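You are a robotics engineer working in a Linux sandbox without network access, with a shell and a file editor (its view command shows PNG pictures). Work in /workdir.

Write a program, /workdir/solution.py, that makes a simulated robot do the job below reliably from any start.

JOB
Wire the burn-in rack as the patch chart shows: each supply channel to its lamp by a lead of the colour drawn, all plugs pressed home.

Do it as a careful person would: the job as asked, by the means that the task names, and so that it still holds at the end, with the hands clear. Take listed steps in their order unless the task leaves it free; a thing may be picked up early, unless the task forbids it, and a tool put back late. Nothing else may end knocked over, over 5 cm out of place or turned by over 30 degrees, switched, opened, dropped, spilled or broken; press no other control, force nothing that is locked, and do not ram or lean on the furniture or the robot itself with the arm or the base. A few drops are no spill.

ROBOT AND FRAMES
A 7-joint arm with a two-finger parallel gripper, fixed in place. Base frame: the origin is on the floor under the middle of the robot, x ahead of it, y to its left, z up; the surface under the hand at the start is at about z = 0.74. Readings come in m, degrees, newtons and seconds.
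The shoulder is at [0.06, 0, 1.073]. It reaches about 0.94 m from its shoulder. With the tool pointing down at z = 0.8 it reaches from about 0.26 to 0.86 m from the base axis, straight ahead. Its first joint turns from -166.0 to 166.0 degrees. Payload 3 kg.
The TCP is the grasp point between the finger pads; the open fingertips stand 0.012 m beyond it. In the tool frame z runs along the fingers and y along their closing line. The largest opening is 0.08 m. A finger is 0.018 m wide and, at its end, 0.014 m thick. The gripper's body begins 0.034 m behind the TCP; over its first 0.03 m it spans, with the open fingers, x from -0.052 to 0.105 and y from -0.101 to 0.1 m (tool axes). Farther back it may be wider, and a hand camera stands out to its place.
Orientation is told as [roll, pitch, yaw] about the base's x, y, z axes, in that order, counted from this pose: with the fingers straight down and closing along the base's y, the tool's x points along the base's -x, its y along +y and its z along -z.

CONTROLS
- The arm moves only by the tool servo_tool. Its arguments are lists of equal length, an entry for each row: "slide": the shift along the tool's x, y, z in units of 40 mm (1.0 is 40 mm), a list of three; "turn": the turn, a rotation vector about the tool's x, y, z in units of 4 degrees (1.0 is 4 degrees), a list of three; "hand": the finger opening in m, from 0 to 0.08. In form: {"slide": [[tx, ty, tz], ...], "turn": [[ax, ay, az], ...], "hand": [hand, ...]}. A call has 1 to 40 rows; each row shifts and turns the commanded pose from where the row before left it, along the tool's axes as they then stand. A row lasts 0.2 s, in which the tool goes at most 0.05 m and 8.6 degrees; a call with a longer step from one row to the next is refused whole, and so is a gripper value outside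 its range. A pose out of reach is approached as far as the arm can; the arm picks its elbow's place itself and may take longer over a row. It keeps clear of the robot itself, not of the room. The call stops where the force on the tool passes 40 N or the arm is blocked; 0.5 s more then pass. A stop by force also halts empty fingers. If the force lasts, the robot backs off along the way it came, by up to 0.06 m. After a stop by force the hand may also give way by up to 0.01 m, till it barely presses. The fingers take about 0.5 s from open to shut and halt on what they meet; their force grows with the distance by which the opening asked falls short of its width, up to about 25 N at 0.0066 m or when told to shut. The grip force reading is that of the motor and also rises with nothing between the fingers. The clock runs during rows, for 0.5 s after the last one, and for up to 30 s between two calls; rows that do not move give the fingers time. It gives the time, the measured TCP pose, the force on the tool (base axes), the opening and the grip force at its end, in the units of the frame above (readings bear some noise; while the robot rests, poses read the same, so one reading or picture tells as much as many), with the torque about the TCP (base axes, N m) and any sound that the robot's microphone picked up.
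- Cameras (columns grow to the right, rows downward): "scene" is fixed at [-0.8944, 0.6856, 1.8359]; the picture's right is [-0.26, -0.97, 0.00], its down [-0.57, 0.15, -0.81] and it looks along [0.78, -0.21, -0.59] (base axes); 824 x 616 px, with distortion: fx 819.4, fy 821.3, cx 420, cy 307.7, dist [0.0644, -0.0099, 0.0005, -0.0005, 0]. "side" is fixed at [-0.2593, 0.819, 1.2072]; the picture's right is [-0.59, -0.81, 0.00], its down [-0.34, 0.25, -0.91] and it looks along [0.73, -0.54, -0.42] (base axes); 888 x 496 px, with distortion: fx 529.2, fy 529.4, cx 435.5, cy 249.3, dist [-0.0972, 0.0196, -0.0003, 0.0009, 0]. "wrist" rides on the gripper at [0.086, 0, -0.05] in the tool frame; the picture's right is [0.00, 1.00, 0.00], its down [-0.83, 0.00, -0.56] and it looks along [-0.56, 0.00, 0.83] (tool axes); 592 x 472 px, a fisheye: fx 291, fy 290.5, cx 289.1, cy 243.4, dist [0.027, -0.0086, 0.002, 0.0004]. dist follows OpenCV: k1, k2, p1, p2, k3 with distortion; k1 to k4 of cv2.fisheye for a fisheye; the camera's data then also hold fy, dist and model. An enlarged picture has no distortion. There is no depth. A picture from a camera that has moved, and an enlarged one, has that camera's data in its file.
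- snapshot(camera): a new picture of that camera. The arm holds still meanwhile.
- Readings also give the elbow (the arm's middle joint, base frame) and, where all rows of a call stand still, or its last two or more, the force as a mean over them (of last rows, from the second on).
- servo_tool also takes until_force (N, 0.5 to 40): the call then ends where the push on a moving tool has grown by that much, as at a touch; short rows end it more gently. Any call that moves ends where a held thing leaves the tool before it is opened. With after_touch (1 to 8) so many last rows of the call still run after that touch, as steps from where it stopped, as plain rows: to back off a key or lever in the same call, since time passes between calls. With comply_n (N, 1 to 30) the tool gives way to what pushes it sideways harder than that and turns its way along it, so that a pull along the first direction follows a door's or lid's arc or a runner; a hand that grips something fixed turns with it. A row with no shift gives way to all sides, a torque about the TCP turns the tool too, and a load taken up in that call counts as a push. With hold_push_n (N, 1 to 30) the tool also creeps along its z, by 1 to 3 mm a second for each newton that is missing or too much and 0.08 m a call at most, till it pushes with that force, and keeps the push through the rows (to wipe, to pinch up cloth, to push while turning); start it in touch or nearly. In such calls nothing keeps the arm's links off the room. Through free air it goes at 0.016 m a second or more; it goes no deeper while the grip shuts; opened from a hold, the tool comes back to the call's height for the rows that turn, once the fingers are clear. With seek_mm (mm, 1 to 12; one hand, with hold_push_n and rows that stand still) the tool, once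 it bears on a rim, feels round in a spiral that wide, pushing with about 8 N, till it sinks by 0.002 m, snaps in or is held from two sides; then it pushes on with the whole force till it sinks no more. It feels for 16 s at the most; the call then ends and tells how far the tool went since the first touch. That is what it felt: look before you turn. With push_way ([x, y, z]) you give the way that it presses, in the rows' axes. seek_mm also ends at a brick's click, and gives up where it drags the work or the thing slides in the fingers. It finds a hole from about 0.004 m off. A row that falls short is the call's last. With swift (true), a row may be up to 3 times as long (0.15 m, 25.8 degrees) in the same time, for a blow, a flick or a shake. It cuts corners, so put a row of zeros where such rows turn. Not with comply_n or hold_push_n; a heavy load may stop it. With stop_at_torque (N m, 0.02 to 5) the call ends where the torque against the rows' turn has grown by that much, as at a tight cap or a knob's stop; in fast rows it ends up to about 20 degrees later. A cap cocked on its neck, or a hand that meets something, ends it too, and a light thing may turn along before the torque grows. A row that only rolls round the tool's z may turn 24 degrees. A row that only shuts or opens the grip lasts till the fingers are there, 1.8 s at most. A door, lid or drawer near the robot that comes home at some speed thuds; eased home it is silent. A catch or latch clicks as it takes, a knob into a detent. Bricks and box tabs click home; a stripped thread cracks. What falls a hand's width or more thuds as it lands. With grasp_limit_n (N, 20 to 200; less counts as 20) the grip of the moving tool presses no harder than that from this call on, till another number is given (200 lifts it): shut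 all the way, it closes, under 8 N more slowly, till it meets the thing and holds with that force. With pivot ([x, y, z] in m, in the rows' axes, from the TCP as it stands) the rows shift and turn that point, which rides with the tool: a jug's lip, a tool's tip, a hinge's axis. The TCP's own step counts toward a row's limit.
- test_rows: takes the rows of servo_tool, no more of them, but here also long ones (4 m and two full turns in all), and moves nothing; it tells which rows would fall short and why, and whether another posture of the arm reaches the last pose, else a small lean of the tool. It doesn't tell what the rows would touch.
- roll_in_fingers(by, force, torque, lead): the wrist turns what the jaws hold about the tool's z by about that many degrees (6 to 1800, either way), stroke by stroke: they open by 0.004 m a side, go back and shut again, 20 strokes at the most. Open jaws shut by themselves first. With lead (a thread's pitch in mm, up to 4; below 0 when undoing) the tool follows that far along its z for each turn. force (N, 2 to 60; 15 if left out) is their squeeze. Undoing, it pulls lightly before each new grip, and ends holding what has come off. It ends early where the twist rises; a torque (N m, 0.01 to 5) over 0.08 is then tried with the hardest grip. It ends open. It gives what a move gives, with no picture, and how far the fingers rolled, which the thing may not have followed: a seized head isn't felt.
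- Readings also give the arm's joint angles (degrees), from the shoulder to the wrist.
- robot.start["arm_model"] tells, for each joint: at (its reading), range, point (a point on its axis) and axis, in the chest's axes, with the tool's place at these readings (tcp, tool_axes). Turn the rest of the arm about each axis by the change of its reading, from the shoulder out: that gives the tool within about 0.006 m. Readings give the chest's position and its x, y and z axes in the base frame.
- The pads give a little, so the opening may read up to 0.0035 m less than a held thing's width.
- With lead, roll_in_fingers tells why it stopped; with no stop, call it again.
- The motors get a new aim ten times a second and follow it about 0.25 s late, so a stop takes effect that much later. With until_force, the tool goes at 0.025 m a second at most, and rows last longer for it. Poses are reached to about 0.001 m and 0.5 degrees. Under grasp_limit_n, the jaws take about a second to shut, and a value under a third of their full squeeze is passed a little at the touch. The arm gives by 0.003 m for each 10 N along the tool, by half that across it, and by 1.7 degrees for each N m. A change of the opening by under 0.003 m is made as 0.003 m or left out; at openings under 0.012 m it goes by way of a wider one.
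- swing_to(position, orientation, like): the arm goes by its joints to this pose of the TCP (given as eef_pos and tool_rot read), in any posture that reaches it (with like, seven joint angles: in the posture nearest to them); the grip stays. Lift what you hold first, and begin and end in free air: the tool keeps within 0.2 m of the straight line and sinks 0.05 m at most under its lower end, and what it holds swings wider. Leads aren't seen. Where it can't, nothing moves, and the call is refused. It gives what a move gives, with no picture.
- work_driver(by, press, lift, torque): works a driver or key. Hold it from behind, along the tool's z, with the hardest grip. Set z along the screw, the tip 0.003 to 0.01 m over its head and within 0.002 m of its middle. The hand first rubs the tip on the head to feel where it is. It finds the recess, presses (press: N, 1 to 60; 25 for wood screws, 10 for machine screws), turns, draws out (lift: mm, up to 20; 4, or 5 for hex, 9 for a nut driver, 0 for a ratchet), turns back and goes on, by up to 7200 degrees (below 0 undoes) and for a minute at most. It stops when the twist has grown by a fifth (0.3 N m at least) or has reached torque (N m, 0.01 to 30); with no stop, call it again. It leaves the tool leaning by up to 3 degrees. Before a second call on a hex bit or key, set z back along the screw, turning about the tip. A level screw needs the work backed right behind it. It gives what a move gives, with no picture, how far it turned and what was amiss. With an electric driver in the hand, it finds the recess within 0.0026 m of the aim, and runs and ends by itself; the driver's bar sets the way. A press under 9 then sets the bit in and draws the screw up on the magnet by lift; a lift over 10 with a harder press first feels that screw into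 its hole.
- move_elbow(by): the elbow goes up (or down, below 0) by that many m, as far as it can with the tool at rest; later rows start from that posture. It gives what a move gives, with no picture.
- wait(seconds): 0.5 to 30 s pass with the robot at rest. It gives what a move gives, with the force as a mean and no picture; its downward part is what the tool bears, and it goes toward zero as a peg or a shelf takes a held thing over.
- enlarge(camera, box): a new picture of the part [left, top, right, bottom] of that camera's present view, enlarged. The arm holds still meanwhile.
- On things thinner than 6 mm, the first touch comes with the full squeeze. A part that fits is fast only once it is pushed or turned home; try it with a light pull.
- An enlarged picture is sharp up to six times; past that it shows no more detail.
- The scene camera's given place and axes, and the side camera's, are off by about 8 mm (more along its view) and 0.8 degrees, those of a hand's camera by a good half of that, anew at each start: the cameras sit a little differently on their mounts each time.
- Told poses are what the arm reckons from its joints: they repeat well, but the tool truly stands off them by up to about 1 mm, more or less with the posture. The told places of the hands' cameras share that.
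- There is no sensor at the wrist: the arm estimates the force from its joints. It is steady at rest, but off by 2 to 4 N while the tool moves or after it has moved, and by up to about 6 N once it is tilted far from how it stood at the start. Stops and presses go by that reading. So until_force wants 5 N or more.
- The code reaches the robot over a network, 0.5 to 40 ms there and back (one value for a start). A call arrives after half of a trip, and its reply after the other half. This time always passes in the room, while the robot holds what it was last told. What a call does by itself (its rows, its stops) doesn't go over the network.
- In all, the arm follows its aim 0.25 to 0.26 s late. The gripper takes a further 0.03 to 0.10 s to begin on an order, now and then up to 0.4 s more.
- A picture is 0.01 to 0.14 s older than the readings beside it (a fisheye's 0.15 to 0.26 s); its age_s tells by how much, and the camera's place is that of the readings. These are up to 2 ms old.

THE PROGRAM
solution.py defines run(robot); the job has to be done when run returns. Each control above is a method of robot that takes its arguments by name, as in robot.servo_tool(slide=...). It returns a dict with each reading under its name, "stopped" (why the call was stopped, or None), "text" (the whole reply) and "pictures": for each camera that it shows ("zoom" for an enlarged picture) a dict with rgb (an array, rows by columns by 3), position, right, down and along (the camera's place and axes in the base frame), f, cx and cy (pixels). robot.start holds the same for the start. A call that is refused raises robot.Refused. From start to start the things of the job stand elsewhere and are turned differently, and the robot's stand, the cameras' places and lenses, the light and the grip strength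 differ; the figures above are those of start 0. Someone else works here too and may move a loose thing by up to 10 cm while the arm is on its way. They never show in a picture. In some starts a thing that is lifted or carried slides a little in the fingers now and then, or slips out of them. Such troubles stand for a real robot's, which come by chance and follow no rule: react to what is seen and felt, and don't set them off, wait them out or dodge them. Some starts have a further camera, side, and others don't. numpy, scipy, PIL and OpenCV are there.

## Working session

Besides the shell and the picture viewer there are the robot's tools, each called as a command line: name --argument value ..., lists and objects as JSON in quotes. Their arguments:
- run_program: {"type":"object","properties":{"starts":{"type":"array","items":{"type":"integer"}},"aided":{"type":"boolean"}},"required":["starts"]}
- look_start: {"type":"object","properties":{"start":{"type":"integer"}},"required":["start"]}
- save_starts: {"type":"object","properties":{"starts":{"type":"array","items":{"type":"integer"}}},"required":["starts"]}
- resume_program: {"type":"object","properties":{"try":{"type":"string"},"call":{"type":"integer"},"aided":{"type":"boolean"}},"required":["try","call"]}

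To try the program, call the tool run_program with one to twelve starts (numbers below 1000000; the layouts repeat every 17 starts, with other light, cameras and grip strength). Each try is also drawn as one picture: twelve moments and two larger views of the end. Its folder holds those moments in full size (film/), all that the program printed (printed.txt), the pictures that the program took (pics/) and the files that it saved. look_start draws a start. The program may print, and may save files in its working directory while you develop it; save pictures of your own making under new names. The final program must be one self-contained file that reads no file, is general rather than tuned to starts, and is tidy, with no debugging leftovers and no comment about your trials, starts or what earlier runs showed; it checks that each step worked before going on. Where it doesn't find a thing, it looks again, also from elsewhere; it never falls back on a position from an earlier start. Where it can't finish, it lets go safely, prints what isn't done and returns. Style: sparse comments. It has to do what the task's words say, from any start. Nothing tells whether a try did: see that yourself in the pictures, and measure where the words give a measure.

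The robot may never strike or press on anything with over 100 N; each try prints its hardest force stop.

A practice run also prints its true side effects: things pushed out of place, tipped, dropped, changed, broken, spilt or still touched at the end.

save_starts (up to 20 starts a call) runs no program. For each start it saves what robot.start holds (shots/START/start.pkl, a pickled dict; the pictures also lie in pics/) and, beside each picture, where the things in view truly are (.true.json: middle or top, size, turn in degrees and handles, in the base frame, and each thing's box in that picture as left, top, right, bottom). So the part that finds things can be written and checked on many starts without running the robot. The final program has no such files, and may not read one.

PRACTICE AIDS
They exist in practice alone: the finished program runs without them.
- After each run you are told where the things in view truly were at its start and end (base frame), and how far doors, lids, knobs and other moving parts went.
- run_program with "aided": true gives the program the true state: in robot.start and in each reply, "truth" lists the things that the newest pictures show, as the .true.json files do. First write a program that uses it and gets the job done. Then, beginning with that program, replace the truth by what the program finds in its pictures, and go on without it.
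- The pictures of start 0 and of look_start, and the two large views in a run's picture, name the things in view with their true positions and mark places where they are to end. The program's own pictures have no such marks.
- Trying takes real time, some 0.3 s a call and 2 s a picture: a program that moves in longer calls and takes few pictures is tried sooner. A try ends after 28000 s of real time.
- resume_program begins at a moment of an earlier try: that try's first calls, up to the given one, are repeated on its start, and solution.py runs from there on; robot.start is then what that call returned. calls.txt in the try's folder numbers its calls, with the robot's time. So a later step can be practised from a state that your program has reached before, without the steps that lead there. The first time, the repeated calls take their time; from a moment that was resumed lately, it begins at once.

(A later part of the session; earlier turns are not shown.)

View /workdir/view/a.png

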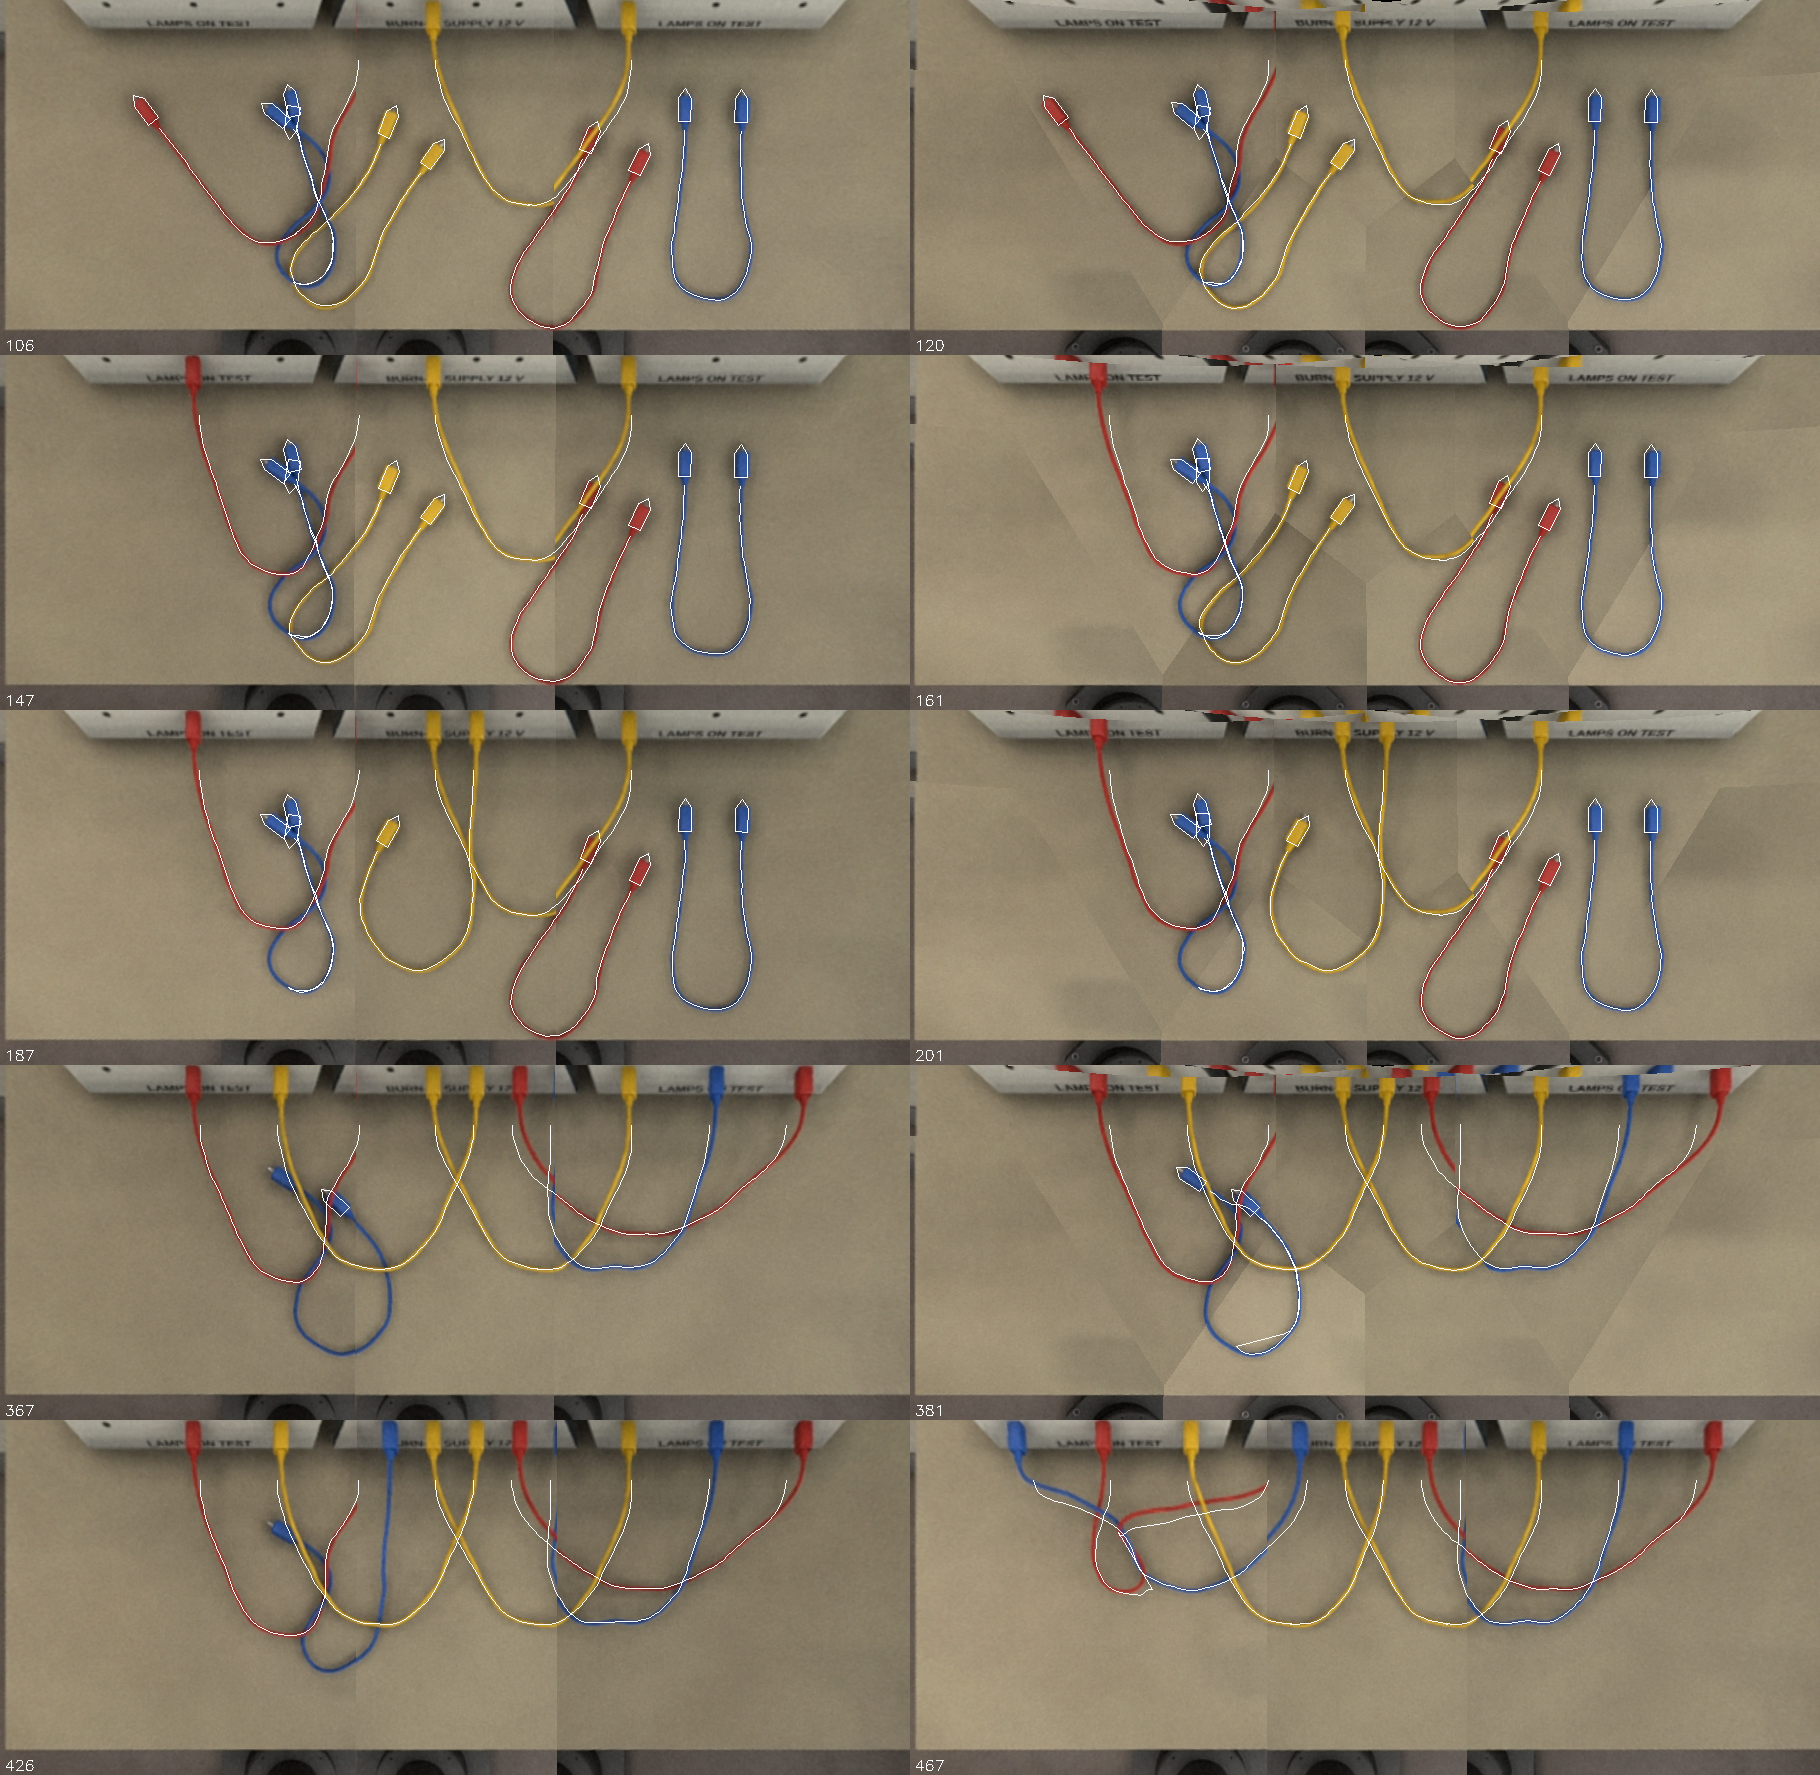

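```bash
cd /workdir; ls; ls dev src runs; wc -l src/*.py; cat dev/build.sh; cat dev/dbg_head.py
```

```text
__pycache__
dev
pics
runs
shots
solution.py
src
start0
view
dev:
ba.py
base.py
build.sh
cam.py
col.py
dbg_head.py
e1.py
e2.py
e3.py
e4.py
m1.py
m2.py
mont.py
off.py
t_chart.py
t_col.py
t_insp.py
t_leads.py
t_mask.py
t_over.py
t_plug.py
t_stock.py
t_trace.py

runs:
002_start0
003_start0
003_start1
003_start14
003_start16
004_start0
006_start1
006_start10
006_start14
007_start0
007_start1
007_start10

src:
a_core.py
b_rack.py
c_leads.py
d_hand.py
e_job.py
  270 src/a_core.py
  189 src/b_rack.py
  264 src/c_leads.py
  232 src/d_hand.py
  239 src/e_job.py
 1194 total
#!/bin/bash
# dev build: build.sh ; final build: build.sh final
cd /workdir
if [ "$1" = final ]; then
  cat src/*.py | grep -v '#DBG' > solution.py
else
  cat src/*.py dev/dbg_head.py $@ > solution.py
fi
python -m py_compile solution.py && wc -l solution.py
import pickle as _pk, time as _time
np.set_printoptions(precision=2, suppress=True, linewidth=220)
_LOG = open('log.txt', 'w'); _META = []; _T0 = _time.time()
def dbg(*a): print(*a, file=_LOG, flush=True)
class Spy:
    def __init__(s, robot): s._r = robot; s.n = 0; s.start = robot.start; s.Refused = robot.Refused; s.truth = None
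    def __getattr__(s, name):
        f = getattr(s._r, name)
        def call(**kw):
            rep = f(**kw); s.n += 1
            if rep.get('truth'): s.truth = rep['truth']
            for p in rep.get('pictures', {}).values(): p['call'] = s.n; p['truth'] = rep.get('truth')
            return rep
        return call
_view_of, _follow = Arm.view_of, Arm.follow
def _v(self, picture, *a, **k):
    v = _view_of(self, picture, *a, **k)
    if 'call' in picture:
        _META.append(dict(pic={k: x for k, x in picture.items() if k != 'rgb'}, position=v.position, axes=v.axes, tool=(self.position, self.axes), frame=(self.origin, self.turn), err=self.camera_error, gap=self.gap))
        _pk.dump(_META, open('meta.pkl', 'wb'))
    return v
def _f(self, poses, *a, **k):
    ok = _follow(self, poses, *a, **k); r = self.reply
    dbg('  #%d t=%.0f/%.0f' % (self.robot.n, r['time_s'], _time.time() - _T0), 'to', np.round(poses[-1][0], 1), 'err', np.round(self.position - poses[-1][0], 1), 'yaw %.0f' % self.yaw, 'F', np.round(self.force, 0), 'gap %.1f' % self.gap, self.heard, '' if ok else 'FAILED %s' % r['stopped'])
    return ok
Arm.view_of, Arm.follow = _v, _f
def dbg2(*a): pass
def truth_near(arm, plug):
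    T = [((np.array(x['centre']) * 1000 - arm.origin) @ arm.turn, x) for x in arm.robot.truth or [] if 'plug' in x['name']]
    if not T: return ''
    c, x = min(T, key=lambda t: np.linalg.norm(t[0] - plug.centre))
    return 'TRUTH off %s yaw %.0f tilt %s' % (np.round(plug.centre - c, 1), wrap(plug.yaw - x['yaw'] - 90 + bearing(arm.turn[:, 0])), x['tilt']) if np.linalg.norm(c - plug.centre) < 15 else ''
```

```bash
cd /workdir; cat src/a_core.py
```

```text
"""Wire a burn-in rack as its patch chart shows.

Lengths are in mm and angles in degrees. Once the rack is found, everything is told in the rack's
frame: x into the panels, y to the left along them, z up from the bench.
"""
import itertools
import re
from collections import Counter
from dataclasses import dataclass, replace
from functools import cached_property

import cv2
import numpy as np
from scipy.ndimage import map_coordinates
from scipy.optimize import least_squares, linear_sum_assignment
from scipy.spatial.transform import Rotation

BENCH_Z = 740.0
UP = np.array([0.0, 0.0, 1.0])
HAND_DOWN = np.diag([-1.0, 1.0, -1.0])
COLOURS = ("red", "yellow", "blue")

SOCKET_NAMES = "ABC123456DEF"
SOCKET_Y = np.array([365.0, 280, 195, 105, 63, 21, -21, -63, -105, -195, -280, -365])
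SOCKET_Z, SOCKET_WIDTH = 42.0, 6.4
SOCKETS = np.column_stack([np.zeros(12), SOCKET_Y, np.full(12, SOCKET_Z)])
CHANNELS, LAMPS = (3, 4, 5, 6, 7, 8), (0, 1, 2, 9, 10, 11)
RACK_HALF, RACK_TOP, LAMP_FRONT, LAMP_TOP = 412.0, 75.0, 24.0, 125.0

# A plug, measured from the middle of its body toward the pin.
HALF_WIDTH, NOSE, TIP, TAIL = 7.0, 13.0, 23.0, -23.0
CABLE_RADIUS, CABLE_LENGTH = 2.3, 423.0

TILT = 14.0  # keeps the hand off the lamps and its camera off the bench


class Stuck(Exception):
    """The job cannot go on."""


def heading(yaw):
    return np.array([np.cos(np.radians(yaw)), np.sin(np.radians(yaw)), 0.0])


def bearing(v):
    return float(np.degrees(np.arctan2(v[1], v[0])))


def wrap(angle):
    return (angle + 180.0) % 360.0 - 180.0


def attitude(yaw, pitch=0.0, roll=0.0):
    """Axes whose x points along yaw and rises by pitch."""
    return Rotation.from_euler("xyz", [roll, -pitch, yaw], degrees=True).as_matrix()


def hand_axes(yaw, tilt=0.0, roll=0.0):
    """Tool axes with the camera trailing and the fingers leaning forward by tilt."""
    return attitude(yaw, tilt, roll) @ HAND_DOWN


def turned(rotvec):
    return Rotation.from_rotvec(rotvec).as_matrix()


def sample(image, uv, outside=0.0):
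    uv = np.asarray(uv)
    return map_coordinates(image, [uv[..., 1], uv[..., 0]], order=1, cval=outside)


class View:
    """A picture with its camera's place."""

    def __init__(self, picture, position, axes):
        self.picture, self.position, self.axes = picture, position, axes
        self.rgb = np.asarray(picture["rgb"])
        self.focal = np.array([picture["f"], picture.get("fy", picture["f"])], float)
        self.middle = np.array([picture["cx"], picture["cy"]], float)
        self.fisheye = picture.get("model") == "fisheye"
        self.dist = np.array(picture.get("dist", np.zeros(5)), float)
        self.hidden = None
        self._edges = {}

    def project(self, points):
        c = (np.asarray(points, float) - self.position) @ self.axes
        k, across = self.dist, np.hypot(c[..., 0], c[..., 1]) + 1e-9
        if self.fisheye:
            a = np.minimum(np.arctan2(across, c[..., 2]), 1.6)
            r = a * (1 + a**2 * (k[0] + a**2 * (k[1] + a**2 * (k[2] + a**2 * k[3]))))
        else:
            a = np.minimum(across / np.maximum(c[..., 2], 1e-6), 1.6)
            r = a * (1 + a**2 * (k[0] + a**2 * k[1]))
        return c[..., :2] * (r / across)[..., None] * self.focal + self.middle

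    def rays(self, uv):
        flat = ((np.asarray(uv, float) - self.middle) / self.focal).reshape(-1, 1, 2)
        undistort = cv2.fisheye.undistortPoints if self.fisheye else cv2.undistortPoints
        flat = undistort(flat, np.eye(3), self.dist).reshape(-1, 2)
        rays = np.column_stack([flat, np.ones(len(flat))]) @ self.axes.T
        return rays / np.linalg.norm(rays, axis=1, keepdims=True)

    def on_level(self, uv, z):
        rays = self.rays(uv)
        return self.position + rays * ((z - self.position[2]) / np.minimum(rays[:, 2:], -1e-3))

    def pixel_size(self, points):
        return np.linalg.norm(points - self.position, axis=-1) / self.focal[0]

    def warp(self, image, points):
        uv = self.project(points).astype(np.float32)
        return cv2.remap(image, uv[..., 0], uv[..., 1], cv2.INTER_LINEAR)

    def shows(self, points):
        """Whether the points lie in the picture, away from its rim and from the hand."""
        uv = self.project(points)
        seen = np.all((uv > 2) & (uv < np.array(self.rgb.shape[1::-1]) - 3), axis=-1)
        if self.fisheye:
            off = (uv - self.middle) / self.focal
            seen &= (np.linalg.norm(off, axis=-1) < 0.99) & (off[..., 1] < 0.28)
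        return seen & ~self.hidden(points) if self.hidden else seen

    @cached_property
    def grey(self):
        return cv2.GaussianBlur(cv2.cvtColor(self.rgb, cv2.COLOR_RGB2GRAY).astype(np.float32), (0, 0), 0.6)

    @cached_property
    def tint(self):
        """For each colour, how far each pixel has it: 0.5 at a lead's outline."""
        r, g, b = cv2.split(cv2.GaussianBlur(self.rgb.astype(np.float32), (0, 0), 0.6))
        bright = np.maximum(np.maximum(r, g), b) + 6
        strength = {"red": ((r - np.maximum(g, b)) / bright - 0.34) / 0.4,
                    "yellow": ((np.minimum(r, g) - b) / bright - 0.37) / 0.3,
                    "blue": ((b - np.maximum(r, g)) / bright - 0.17) / 0.4}
        return {colour: np.clip(0.5 + s, 0, 1) for colour, s in strength.items()}

    @cached_property
    def other_tints(self):
        return {colour: np.maximum(*(self.tint[c] for c in COLOURS if c != colour)) for colour in COLOURS}

    def edges(self, colour):
        """Distance in pixels to that colour's outline (negative inside) and to the other colours."""
        if colour not in self._edges:
            fine = cv2.resize(self.tint[colour], None, fx=2, fy=2, interpolation=cv2.INTER_LINEAR) > 0.5
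            signed = np.where(fine, 0.5 - distance_to(~fine), distance_to(fine) - 0.5)
            self._edges[colour] = (cv2.resize(signed, self.rgb.shape[1::-1], interpolation=cv2.INTER_AREA) / 2,
                                   distance_to(self.other_tints[colour] > 0.5))
        return self._edges[colour]


def distance_to(mask):
    return np.minimum(cv2.distanceTransform((~mask).astype(np.uint8), cv2.DIST_L2, cv2.DIST_MASK_PRECISE), 1e3)


class Arm:
    """The robot, moved and read in a frame of our choice."""

    def __init__(self, robot):
        self.robot, self.reply = robot, robot.start
        self.camera_error = np.zeros(6)
        self.opening, self.heard = self.gap, ""
        self.use_base_frame()
        view = self.view_of(robot.start["pictures"]["wrist"])
        self.camera = View(view.picture, (view.position - self.position) @ self.axes, self.axes.T @ view.axes)

    def use_base_frame(self):
        self.origin, self.turn = np.array([0.0, 0.0, BENCH_Z]), np.eye(3)
        self.aim_at_rest()

    def shift_frame(self, origin, yaw):
        self.origin, self.turn = self.origin + self.turn @ origin, self.turn @ attitude(yaw)
        self.aim_at_rest()

    def aim_at_rest(self):
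        self.aim, self.aim_axes = self.position, self.axes

    @property
    def position(self):
        return (np.array(self.reply["eef_pos"]) * 1000 - self.origin) @ self.turn

    @property
    def axes(self):
        return self.turn.T @ Rotation.from_euler("xyz", self.reply["tool_rot"], degrees=True).as_matrix() @ HAND_DOWN

    @property
    def yaw(self):
        return bearing(self.axes[:, 1]) - 90.0

    @property
    def force(self):
        return np.array(self.reply["contact_force"]) @ self.turn

    @property
    def gap(self):
        return self.reply["finger_gap"] * 1000

    def rows(self, poses, step, swing):
        rows, (place, axes) = [], (self.aim, self.aim_axes)
        for goal, goal_axes in poses:
            rotvec = Rotation.from_matrix(axes.T @ goal_axes).as_rotvec()
            count = int(np.ceil(max(np.linalg.norm(goal - place) / step,
                                    np.degrees(np.linalg.norm(rotvec)) / swing, 1e-6)))
            for i in range(count):
                slide = (goal - place) @ axes @ turned(rotvec * i / count) / count
                rows.append(((slide / 40).tolist(), (np.degrees(rotvec) / count / 4).tolist()))
            place, axes = goal, goal_axes
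        return rows

    def follow(self, poses, opening=None, step=45.0, swing=8.0, rest=2, **options):
        """Go through the poses; False if the arm was stopped or fell short."""
        poses = [(np.array(place, float), axes) for place, axes in poses]
        self.opening = self.opening if opening is None else opening
        rows = self.rows(poses, step, swing) + [([0, 0, 0], [0, 0, 0])] * rest
        self.heard = ""
        for first in range(0, len(rows), 40):
            slides, turns = zip(*rows[first:first + 40])
            self.reply = self.robot.servo_tool(slide=list(slides), turn=list(turns),
                                               hand=[self.opening / 1000] * len(slides), **options)
            self.heard += " ".join(re.findall(r"heard: (.*)", self.reply["text"]))
            if self.reply["stopped"]:
                self.aim_at_rest()
                return False
        self.aim, self.aim_axes = poses[-1]
        slack = Rotation.from_matrix(self.aim_axes.T @ self.axes).as_rotvec()
        if np.linalg.norm(self.position - self.aim) > 15 or np.linalg.norm(slack) > 0.09:
            self.aim_at_rest()
            return False
        if rest and np.linalg.norm(self.force) < 5:  # in free air, what is left over is drift of the aim
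            drift = self.position - self.aim
            self.aim = self.aim + drift * (0.5 if np.linalg.norm(drift) < 2 else 0.9)
            self.aim_axes = self.aim_axes @ turned(slack / 2)
        return True

    def go(self, place=None, axes=None, **options):
        return self.follow([(self.aim if place is None else place, self.aim_axes if axes is None else axes)], **options)

    def grip(self, opening):
        return self.go(opening=opening, rest=3)

    def look_from(self, place, axes):
        self.go(place, axes, rest=3)
        return self.look()

    def view_of(self, picture, on_hand=True):
        position = (np.array(picture["position"]) * 1000 - self.origin) @ self.turn
        u, _, vt = np.linalg.svd(np.array([picture["right"], picture["down"], picture["along"]]).T)
        view = View(picture, position, self.turn.T @ u @ vt)
        view.tool_axes = self.axes
        return remounted(view, self.camera_error) if on_hand else view

    def look(self):
        return self.view_of(self.robot.snapshot(camera="wrist")["pictures"]["wrist"])

    def look_closely(self, points, margin):
        """An enlarged picture of those points."""
        uv = self.camera.project((points - self.position) @ self.axes)
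        low = np.maximum(uv.min(axis=0) - margin, 0)
        high = np.minimum(uv.max(axis=0) + margin, self.camera.rgb.shape[1::-1])
        box = [int(v) for v in (*low, *high)]
        return self.view_of(self.robot.enlarge(camera="wrist", box=box)["pictures"]["zoom"])


def remounted(view, error):
    """The view of a hand camera that is off by error: a shift and a rotation vector, in tool axes."""
    tool = view.tool_axes
    moved = View(view.picture, view.position + tool @ error[:3], turned(tool @ np.radians(error[3:])) @ view.axes)
    moved.tool_axes = tool
    return moved
```

```bash
cd /workdir; cat src/b_rack.py
```

```text
# The rack and its chart

def socket_spots(view):
    """Pixel centres of small dark round spots that could be sockets."""
    light = cv2.morphologyEx(view.grey, cv2.MORPH_CLOSE, np.ones((21, 21), np.uint8))
    dark = 1 - view.grey / np.maximum(light, 1)
    _, _, stats, centres = cv2.connectedComponentsWithStats(((dark > 0.33) & (light > 35)).astype(np.uint8))
    widths = SOCKET_WIDTH / view.pixel_size(view.on_level(centres, SOCKET_Z))
    spots = []
    for (x, y, w, h, area), width in zip(stats[1:], widths[1:]):
        inside = min(x, y) >= 2 and x + w + 2 <= dark.shape[1] and y + h + 2 <= dark.shape[0]
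        if inside and area >= 3 and area > 0.5 * w * h and 0.5 * width < max(w, h) < 1.5 * width + 1:
            weight = np.clip(dark[y - 2:y + h + 2, x - 2:x + w + 2] - 0.15, 0, None)
            rows, columns = np.mgrid[y - 2:y + h + 2, x - 2:x + w + 2]
            spots.append([np.average(columns, weights=weight), np.average(rows, weights=weight)])
    return np.array(spots).reshape(-1, 2)


def socket_row(view):
    """The middle and yaw of the row of sockets in a view, or None."""
    spots = socket_spots(view)
    if len(spots) < 8:
        return None
    places = view.on_level(spots, SOCKET_Z)[:, :2]
    best, found = 7.0, None
    for (a, b), (i, j) in itertools.product(itertools.permutations(places, 2), ((3, 8), (3, 7), (4, 8), (4, 7))):
        left = (a - b) / (SOCKET_Y[i] - SOCKET_Y[j])
        middle = a - SOCKET_Y[i] * left
        if abs(np.linalg.norm(left) - 1) < 0.1 and (middle - view.position[:2]) @ [left[1], -left[0]] > 0:
            miss = np.linalg.norm((middle + SOCKET_Y[:, None] * left)[:, None] - places, axis=2).min(axis=1)
            score = np.exp(-(miss / 7) ** 2).sum()
            if score > best:
                best, found = score, (np.array([*middle, 0.0]), bearing(left) - 90.0)
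    return found


def middle_of_leads(arm):
    places = []
    for name, picture in arm.robot.start["pictures"].items():
        view = arm.view_of(picture, on_hand=name == "wrist")
        rows, columns = np.nonzero(np.maximum(view.tint["red"], view.tint["yellow"]) > 0.8)
        if len(rows):
            found = view.on_level(np.column_stack([columns, rows]), CABLE_RADIUS)
            places.append(found[np.linalg.norm(found[:, :2], axis=1) < 900])
    cells = np.unique(np.round(np.vstack(places or [np.empty((0, 3))]) / 10), axis=0) * 10
    return np.median(cells, axis=0) * [1, 1, 0] if len(cells) > 30 else arm.position * [1, 1, 0]


SURVEY = [((-130, 0, 170), (0, 0, 0)), ((-120, 190, 130), (30, 15, 0)), ((-120, 220, 130), (-30, 15, 0)),
          ((-150, 0, 170), (0, 50, 0)), ((-120, -220, 130), (30, 15, 0)), ((-120, -190, 130), (-30, 15, 0)),
          ((-130, 0, 180), (0, 15, 25)), ((-130, 0, 180), (0, 15, -25)), ((-100, 0, 100), (0, 8, 0))]


def survey_rack(arm):
    """Fit the rack's place and the hand camera's mounting to the sockets seen from many sides."""
    views = [arm.look_from(place, hand_axes(*angles)) for place, angles in SURVEY]
    spots = [socket_spots(view) for view in views]

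    def sockets(guess):
        return SOCKETS @ attitude(guess[9]).T + guess[6:9]

    def residuals(guess, matches):
        errors = guess[10:].reshape(-1, 3)
        misses = [(remounted(view, guess[:6] + np.r_[error, 0, 0, 0]).project(sockets(guess)[which]) - uv) / 0.25
                  for view, error, (which, uv) in zip(views, errors, matches)]
        return np.concatenate([np.vstack(misses).ravel(), guess[:3] / 5, guess[3:6] / 0.5, guess[10:] / 0.25])

    guess = np.zeros(10 + 3 * len(views))
    for gate in (14.0, 5.0, 1.5):
        matches = []
        for view, uv in zip(views, spots):
            view, uv = remounted(view, guess[:6]), np.vstack([uv, [-1e3, -1e3]])
            miss = np.linalg.norm(view.project(sockets(guess))[:, None] - uv, axis=2)
            size = view.pixel_size(sockets(guess))
            which = np.flatnonzero((miss.min(axis=1) * size < gate) & (size < 1.4))
            matches.append((which, uv[miss.argmin(axis=1)[which]]))
        guess = least_squares(residuals, guess, loss="soft_l1", args=(matches,), max_nfev=40).x
    sightings = np.bincount(np.concatenate([which for which, _ in matches]), minlength=12)
    dbg("survey", np.round(guess[:10], 2), sightings, np.abs(guess[10:]).max())  #DBG
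    if sightings.sum() < 36 or sightings.min() < 1:
        return None
    arm.camera_error = arm.camera_error + guess[:6]
    arm.shift_frame(guess[6:9], guess[9])
    turn = attitude(guess[9])
    views = [remounted(view, guess[:6]) for view in views]
    return [View(view.picture, (view.position - guess[6:9]) @ turn, turn.T @ view.axes) for view in views]


def glyph(patch):
    """The printed sign in the middle of a patch, scaled to a unit vector; None if there is none."""
    dark = np.clip(1 - patch / max(np.percentile(patch, 80), 1), 0, 1)
    _, labels, stats, _ = cv2.connectedComponentsWithStats((dark > max(0.2, dark.max() / 2)).astype(np.uint8))
    rim = np.concatenate([labels[0], labels[-1], labels[:, 0], labels[:, -1]])
    areas = np.where(np.isin(np.arange(len(stats)), [0, *rim]), 0, stats[:, 4])
    if areas.max() < 0.01 * patch.size:
        return None
    x, y, w, h = stats[areas.argmax(), :4]
    shape = cv2.GaussianBlur(cv2.resize(dark[y:y + h, x:x + w], (20, 24), interpolation=cv2.INTER_AREA), (0, 0), 1.0)
    shape = shape.ravel() - shape.mean()
    return shape / np.linalg.norm(shape)


def socket_labels(views):
    """The sign printed over each socket, from the view that shows it best."""
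    up, left = np.mgrid[36:10:-0.4, 14:-14:-0.4]
    labels = []
    for socket in SOCKETS:
        grid = socket + np.stack([0 * up, left, up], axis=-1)
        ranked = sorted(views, key=lambda v: (not v.shows(grid).all(), v.pixel_size(socket) ** 2 / -v.position[0]))
        signs = (glyph(view.warp(view.grey, grid)) for view in ranked[:4])
        labels.append(next((sign for sign in signs if sign is not None), None))
    return labels


def chart_bars(view):
    """The chart's rows from the top, as (colour, left end, right end) in pixels of the inverted view."""
    bars = []
    for colour in COLOURS:
        count, labels, stats, centres = cv2.connectedComponentsWithStats((view.tint[colour] > 0.7).astype(np.uint8))
        behind = view.on_level(centres, RACK_TOP)[:, 0] > 70
        for i in range(1, count):
            w, h, area = stats[i, 2:]
            if behind[i] and w > 0.04 * labels.shape[1] and w > 3 * h and area > 0.3 * w * h:
                rows, columns = np.nonzero(labels == i)
                line = np.polyfit(columns, rows, 1)
                bars.append((colour, *(np.array([u, np.polyval(line, u)]) for u in (columns.max(), columns.min()))))
    rows = []
    for (colour, a, b), (other, c, d) in itertools.permutations(bars, 2):
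        off_line = max(abs(np.interp(p[0], [d[0], a[0]], [d[1], a[1]]) - p[1]) for p in (b, c))
        if colour == other and b[0] > c[0] and off_line < 0.008 * (a[0] - d[0]):
            rows.append((colour, a, d))
    return sorted(rows, key=lambda row: -row[1][1])


def match_signs(signs, labels, sockets):
    """Which socket each sign names; None if that isn't clear. One may follow from the others."""
    alike = np.array([[0.0 if sign is None or labels[s] is None else sign @ labels[s] for s in sockets]
                      for sign in signs])
    rows, columns = linear_sum_assignment(-alike)
    dbg("signs", np.round(alike[rows, columns], 2), np.round(np.sort(alike, axis=1)[:, -2], 2))  #DBG
    sure = (alike[rows, columns] > 0.75) & (alike.argmax(axis=1) == columns)
    return [sockets[c] for c in columns] if sure.sum() >= len(sockets) - 1 else None


def chart_rows(view, labels):
    """The chart as (channel socket, lamp socket, colour) rows, or None."""
    bars = chart_bars(view)
    if len(bars) != len(CHANNELS):
        return None
    corners = np.float32([[side, row] for row in range(len(bars)) for side in (0, 1)])
    to_picture, _ = cv2.findHomography(corners, np.float32([end for _, *ends in bars for end in ends]))
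    down, across = np.mgrid[-0.42:0.42:0.014, 0.025:0.2:0.003]
    named = []
    for sockets, columns in ((CHANNELS, -across[:, ::-1]), (LAMPS, 1 + across)):
        signs = []
        for row in range(len(bars)):
            uv = cv2.perspectiveTransform(np.stack([columns, down + row], axis=-1), to_picture)
            signs.append(glyph(sample(view.grey, uv)))
        named.append(match_signs(signs, labels, sockets))
    return list(zip(*named, (colour for colour, _, _ in bars))) if all(named) else None


def read_chart(arm, labels):
    sheet = np.array([[x, y, z] for x, z in ((110, 40), (230, 260)) for y in (-235, 235)], float)
    for place, tilt in (((0, 0, 360), 24), ((-70, 0, 330), 35), ((-20, -90, 360), 28), ((-20, 90, 360), 28)):
        arm.go(place, hand_axes(0, tilt), rest=3)
        rows = chart_rows(arm.look_closely(sheet, 5), labels)
        if rows:
            return rows
    return None


def find_rack(arm):
    """Look about from over the leads till the rack is found; take up its frame and return its chart."""
    middle = middle_of_leads(arm)
    middle *= min(1.0, 560 / np.linalg.norm(middle))
    for turn, height in ((0, 220), (0, 170), (25, 220), (-25, 220), (50, 260), (-50, 260)):
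        arm.use_base_frame()
        arm.go(attitude(turn / 2) @ middle + height * UP, hand_axes(bearing(middle) + turn, 15), opening=80, rest=3)
        row = socket_row(arm.look())
        if row:
            arm.shift_frame(*row)
            views = survey_rack(arm)
            chart = views and read_chart(arm, socket_labels(views))
            if chart:
                return chart
    raise Stuck("the rack or its chart could not be made out")
```

```bash
cd /workdir; cat src/c_leads.py
```

```text
# Plugs and cables

def ring(along, half, corner):
    angles = np.radians([90 * side + a for side in range(4) for a in (0, 30, 60, 90)])
    sides = np.repeat([[1, 1], [-1, 1], [-1, -1], [1, -1]], 4, axis=0) * (half - corner)
    return np.column_stack([np.full(16, along), sides + corner * np.column_stack([np.cos(angles), np.sin(angles)])])


BODY = np.vstack([ring(s * x, half, corner) for s in (1, -1) for x, half, corner in ((13, 5.8, 2.0), (11.8, 7, 3.0))])
RELIEF = np.vstack([ring(-NOSE, 4.5, 4.5), ring(TAIL, 3.0, 3.0)])
CABLE_ROOT = np.vstack([ring(TAIL, 3.2, 3.2), ring(TAIL - 15, 5.0, 5.0)])
CORE = np.array(list(itertools.product(np.linspace(-10, 10, 7), (-4, -2, 0, 2, 4), (0,))), float)
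NECK = np.array([[x, 0, 0] for x in range(-16, -30, -2)], float)


@dataclass(eq=False)
class Plug:
    colour: str
    centre: np.ndarray
    axes: np.ndarray  # x points along the pin
    score: float = 0.0
    socket: int = None

    @property
    def yaw(self):
        return bearing(self.axes[:, 0])

    @property
    def pitch(self):
        return float(np.degrees(np.arcsin(self.axes[2, 0])))

    def at(self, along):
        return self.centre + along * self.axes[:, 0]

    def place(self, points):
        return self.centre + points @ self.axes.T

    def moved(self, change):
        """Shifted and turned (rotation vector) in its own axes."""
        return replace(self, centre=self.place(change[:3]), axes=self.axes @ turned(np.radians(change[3:])))


def seated(colour, socket):
    return Plug(colour, SOCKETS[socket] - [NOSE, 0, 0], np.eye(3), socket=socket)


def outline(plug, view):
    """The points of a plug, in its own axes, that make its outline in a view."""
    parts = (BODY, RELIEF, CABLE_ROOT)
    images = [view.project(plug.place(part)).astype(np.float32) for part in parts]
    loops = [cv2.convexHull(uv, returnPoints=False).ravel() for uv in images]
    found = []
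    for i, count in ((0, 48), (1, 20)):
        loop = np.append(loops[i], loops[i][0])
        arc = np.append(0, np.cumsum(np.linalg.norm(np.diff(images[i][loop], axis=0), axis=1)))
        both = np.column_stack([np.interp(np.arange(count) * arc[-1] / count, arc, column)
                                for column in np.hstack([parts[i], images[i]])[loop].T])
        others = [images[k][loops[k]] for k in range(3) if k != i]
        found += [row[:3] for row in both if all(cv2.pointPolygonTest(o, tuple(row[3:]), False) < 0 for o in others)]
    return np.array(found).reshape(-1, 3)


def open_outline(plug, view):
    """The part of the outline that nothing of another colour, nor a finger, lies against."""
    points = outline(plug, view)
    places = plug.place(points)
    free = view.shows(places) & (sample(view.edges(plug.colour)[1], view.project(places)) > 1.5)
    return points[free]


def outline_miss(plug, view, points):
    return sample(view.edges(plug.colour)[0], view.project(points)) * view.pixel_size(points)


def likeness(plug, view):
    """From 0 to 1, how well a view bears the plug out."""
    points = plug.place(open_outline(plug, view))
    if len(points) < 12:
        return 0.0
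    inside = view.project(plug.place(np.vstack([CORE, NECK])))
    own = sample(view.tint[plug.colour], inside)
    filled = np.minimum(own + sample(view.other_tints[plug.colour], inside), 1)
    tolerance = 0.5 + 0.5 * view.pixel_size(plug.centre)
    miss = outline_miss(plug, view, points)
    on_edge = np.maximum(np.exp(-(miss / tolerance) ** 2), 0.25 * (miss < 0)).mean()
    return float(on_edge * filled[:len(CORE)].mean() ** 2 * filled[len(CORE):].mean() * min(1.0, 2 * own.mean()))


def fit_plug(guess, views, spread):
    """Move the plug, by about spread (mm and degrees, its own axes), till its outline fits the views."""
    views = [view for view in views if view.shows(guess.at(-NOSE)) and view.shows(guess.at(NOSE))]
    if not views:
        return replace(guess, score=0.0)
    change, nudges = np.zeros(6), np.vstack([np.zeros(6), np.diag([0.3] * 3 + [1.5] * 3)])
    for scale in (3.0, 2.0, 1.4, 1.0, 0.7, 0.5, 0.5):
        trials = [guess.moved(change + nudge) for nudge in nudges]
        normal = np.diag(1 / np.square(spread))
        pull = -normal @ change
        for view in views:
            points = open_outline(trials[0], view)
            miss = outline_miss(guess, view, np.array([trial.place(points) for trial in trials]))
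            slope = (miss[1:] - miss[0]) / nudges.sum(axis=0)[:, None]
            weight = (1 + (miss[0] / scale) ** 2) ** -2 / (0.5 + view.pixel_size(guess.centre)) ** 2
            normal += (slope * weight) @ slope.T
            pull -= (slope * weight) @ miss[0]
        change += np.linalg.solve(normal, pull)
    plug = guess.moved(change)
    scores = [likeness(plug, view) for view in views]
    return replace(plug, score=float(np.average(scores, weights=[v.pixel_size(plug.centre) ** -2 for v in views])))


LYING = (8.0, 8.0, 3.0, 10.0, 6.0, 30.0)
INSIDE = np.vstack([CORE * 1.2, NECK])
AROUND = np.array([[x, s * 10.5, 0] for x in range(-12, 13, 4) for s in (1, -1)]
                  + [[x, s * 7.5, 0] for x in range(-18, -28, -3) for s in (1, -1)]
                  + [[x, y, 0] for x in (17, 19) for y in (-6, -3, 0, 3, 6)], float)


def plug_guesses(view, colour):
    """Rough poses of whatever is thick enough to be a plug lying on the bench."""
    x, y = np.mgrid[-400:-10:1.5, -540:540:1.5]
    level = np.stack([x, y, np.full_like(x, HALF_WIDTH)], axis=-1)
    usable = view.shows(level) & (view.pixel_size(level) < 1.7)
    own, other = (view.warp(tint[colour], level) * usable for tint in (view.tint, view.other_tints))
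    disc = cv2.getStructuringElement(cv2.MORPH_ELLIPSE, (9, 9)).astype(np.float32)
    own_share, other_share = (cv2.filter2D(image, -1, disc / disc.sum()) for image in (own, other))
    rows, columns = 2 * np.array(np.nonzero(((own_share > 0.35) & (own_share + other_share > 0.7))[::2, ::2]))
    turns = np.array([attitude(yaw) for yaw in range(0, 360, 10)])
    pattern = (np.vstack([INSIDE, AROUND]) @ turns.transpose(0, 2, 1))[..., 1::-1] / 1.5
    uv = np.column_stack([columns, rows])[:, None, None] + pattern
    inside = sample(np.minimum(own + 0.6 * other, 1), uv[..., :len(INSIDE), :]).mean(axis=-1)
    match = inside - 0.5 * sample(own, uv[..., len(INSIDE):, :]).mean(axis=-1)
    return [Plug(colour, level[rows[i], columns[i]], turns[k], score=match[i, k] + 0.1 / view.pixel_size(level[rows[i], columns[i]]))
            for i, k in zip(*np.nonzero(match > 0.6))]


def loose_plugs(views, colour, plugged):
    """The plugs of a colour that lie on the bench, the clearest first."""
    guesses, found = sorted((g for view in views for g in plug_guesses(view, colour)), key=lambda g: -g.score), []
    for _ in range(16):
        if guesses:
            found.append(fit_plug(guesses[0], views, LYING))
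            dbg2('   cand', colour, guesses[0].centre, round(guesses[0].yaw), round(guesses[0].score, 2), found[-1].centre, round(found[-1].yaw), round(found[-1].pitch), round(found[-1].score, 2))  #DBG
            tip, good = guesses[0].at(TIP), found[-1].score > 0.7
            guesses = [g for g in guesses if np.linalg.norm(g.at(TIP) - tip) > 9
                       and not (good and np.linalg.norm(g.centre - found[-1].centre) < 11)]
    kept = []
    for plug in sorted(found, key=lambda p: -p.score):
        if plug.score > 0.4 and all(np.linalg.norm(plug.centre - other.centre) > 11 for other in kept + plugged):
            kept.append(plug)
    return kept


STRIDE = CABLE_LENGTH / 60
BENDS = np.array([b for b in itertools.product((-0.4, -0.24, -0.1, 0, 0.1, 0.24, 0.4), repeat=2) if np.hypot(*b) < 0.45])


def off_cable(points, views, colour):
    """How badly the views deny that a cable of that colour runs through the points."""
    total, weights = np.zeros(len(points)), np.full(len(points), 0.01)
    for view in views:
        uv, size = view.project(points), view.pixel_size(points)
        own, other = (sample(distance, uv) * size for distance in view.edges(colour))
        faint, hidden = 5 - 9 * sample(view.tint[colour], uv), 1.3 + other + 0.1 * np.abs(own)
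        miss = np.minimum(np.clip(own + 1.6, 0, np.maximum(faint, 1.6)), hidden)
        weight = view.shows(points) / np.maximum(size, 1.0) ** 4
        total, weights = total + weight * miss**2, weights + weight
    return (total + 0.03) / weights


def trace(plug, views, length, width=250):
    """The likeliest courses of a plug's cable over that length: their points and costs, best first."""
    paths, ways, costs = plug.at(TAIL)[None, None], -plug.axes[None, :, 0], np.zeros(1)
    for _ in range(round(length / STRIDE)):
        side = np.cross(UP, ways) + 1e-6
        side /= np.linalg.norm(side, axis=1, keepdims=True)
        ways = (ways[:, None] + BENDS @ np.stack([side, np.cross(ways, side)], axis=1)).reshape(-1, 3)
        ways /= np.linalg.norm(ways, axis=1, keepdims=True)
        parents = np.repeat(np.arange(len(paths)), len(BENDS))
        points = paths[parents, -1] + STRIDE * ways
        costs = ((costs[:, None] + 8 * (BENDS**2).sum(axis=1)).ravel() + off_cable(points, views, plug.colour)
                 + np.clip(1.0 - points[:, 2], 0, 2))
        order = np.argsort(costs)[:12 * width]
        cells = np.round(np.hstack([points[order] / (2.5, 2.5, 4), ways[order] * 4])).astype(int)
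        keep = order[np.sort(np.unique(cells, axis=0, return_index=True)[1])[:width]]
        paths, ways, costs = np.hstack([paths[parents[keep]], points[keep, None]]), ways[keep], costs[keep]
    return paths, costs


def join(first, second):
    """The cost and course of the best cable made of two traced halves."""
    (a, cost_a), (b, cost_b) = first, second
    way_a, way_b = (a[:, -1] - a[:, -2])[:, None] / STRIDE, (b[:, -2] - b[:, -1]) / STRIDE
    way, gap = (way_a + way_b) / 2, b[:, -1] - a[:, None, -1]
    along = (gap * way).sum(axis=2)
    across = np.linalg.norm(gap - along[..., None] * way, axis=2)
    total = cost_a[:, None] + cost_b + (along / 6) ** 2 + (across / 3) ** 2 + 6 * ((way_a - way_b) ** 2).sum(axis=2)
    i, j = np.unravel_index(total.argmin(), total.shape)
    return min(total[i, j], 300.0), np.vstack([a[i], b[j, ::-1]])


def pairings(items):
    """All ways to group the items in twos; of an odd number, one stays single."""
    if len(items) < 2:
        yield []
    elif len(items) % 2:
        for single in items:
            yield from pairings([item for item in items if item is not single])
    else:
        for partner in items[1:]:
            for rest in pairings([item for item in items[1:] if item is not partner]):
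                yield [(items[0], partner)] + rest


def plugged_in(views, colour):
    found = []
    for socket in range(len(SOCKETS)):
        guess = seated(colour, socket)
        if max(sample(view.tint[colour], view.project(guess.place(CORE))).mean() for view in views) > 0.4:
            plug = fit_plug(guess, views, (4.0, 0.7, 0.7, 10.0, 3.0, 3.0))
            dbg2('   seat', colour, SOCKET_NAMES[socket], plug.centre - guess.centre, round(plug.score, 2))  #DBG
            if plug.score > 0.35 and np.linalg.norm(plug.at(TIP)[1:] - SOCKETS[socket, 1:]) < 4:
                found.append(plug)
    return found


@dataclass(eq=False)
class Lead:
    ends: list  # its two plugs, the one for the left socket first
    sockets: list  # where they belong
    path: np.ndarray

    @property
    def loose(self):
        return [plug for plug in self.ends if plug.socket is None]


def misplacement(plug, socket):
    if plug.socket is None:
        return np.linalg.norm(plug.centre - SOCKETS[socket]) ** 2 / 100
    return 0.0 if plug.socket == socket else 1e5


def find_leads(views, colour, chart):
    """The leads of a colour, each given to a row of the chart, and whether all of that is beyond doubt."""
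    rows = [sorted(row[:2]) for row in chart if row[2] == colour]
    plugged = plugged_in(views, colour)
    plugs = (plugged + loose_plugs(views, colour, plugged))[:max(2 * len(rows), len(plugged))]
    halves = {plug: trace(plug, views, CABLE_LENGTH / 2) for plug in plugs}
    cables = {pair: join(halves[pair[0]], halves[pair[1]]) for pair in itertools.combinations(plugs, 2)}

    def cost(pairing):
        return sum(cables[a, b][0] + 0.02 * np.linalg.norm(a.centre - b.centre)
                   - 15 * any({a.socket, b.socket} == set(row) for row in rows) for a, b in pairing)

    best, *others = sorted(pairings(plugs), key=cost)
    dbg('  ', colour, [(SOCKET_NAMES[p.socket] + '%+.1f' % (p.centre[0] + NOSE) if p.socket is not None else '%d,%d,%d/%d' % (*p.centre, p.yaw)) + ' %.2f' % p.score for p in plugs], [round(cost(p)) for p in [best] + others])  #DBG
    clear = len(plugs) == 2 * len(rows) and all(cost(other) > cost(best) + 15 for other in others)
    if not best:
        return [], clear
    costs = np.array([[[sum(map(misplacement, ends, row)) for ends in (pair, pair[::-1])] for row in rows]
                      for pair in best])
    return [Lead(list(best[i][::1 - 2 * costs[i, j].argmin()]), rows[j], cables[best[i]][1])
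            for i, j in zip(*linear_sum_assignment(costs.min(axis=2)))], clear
```

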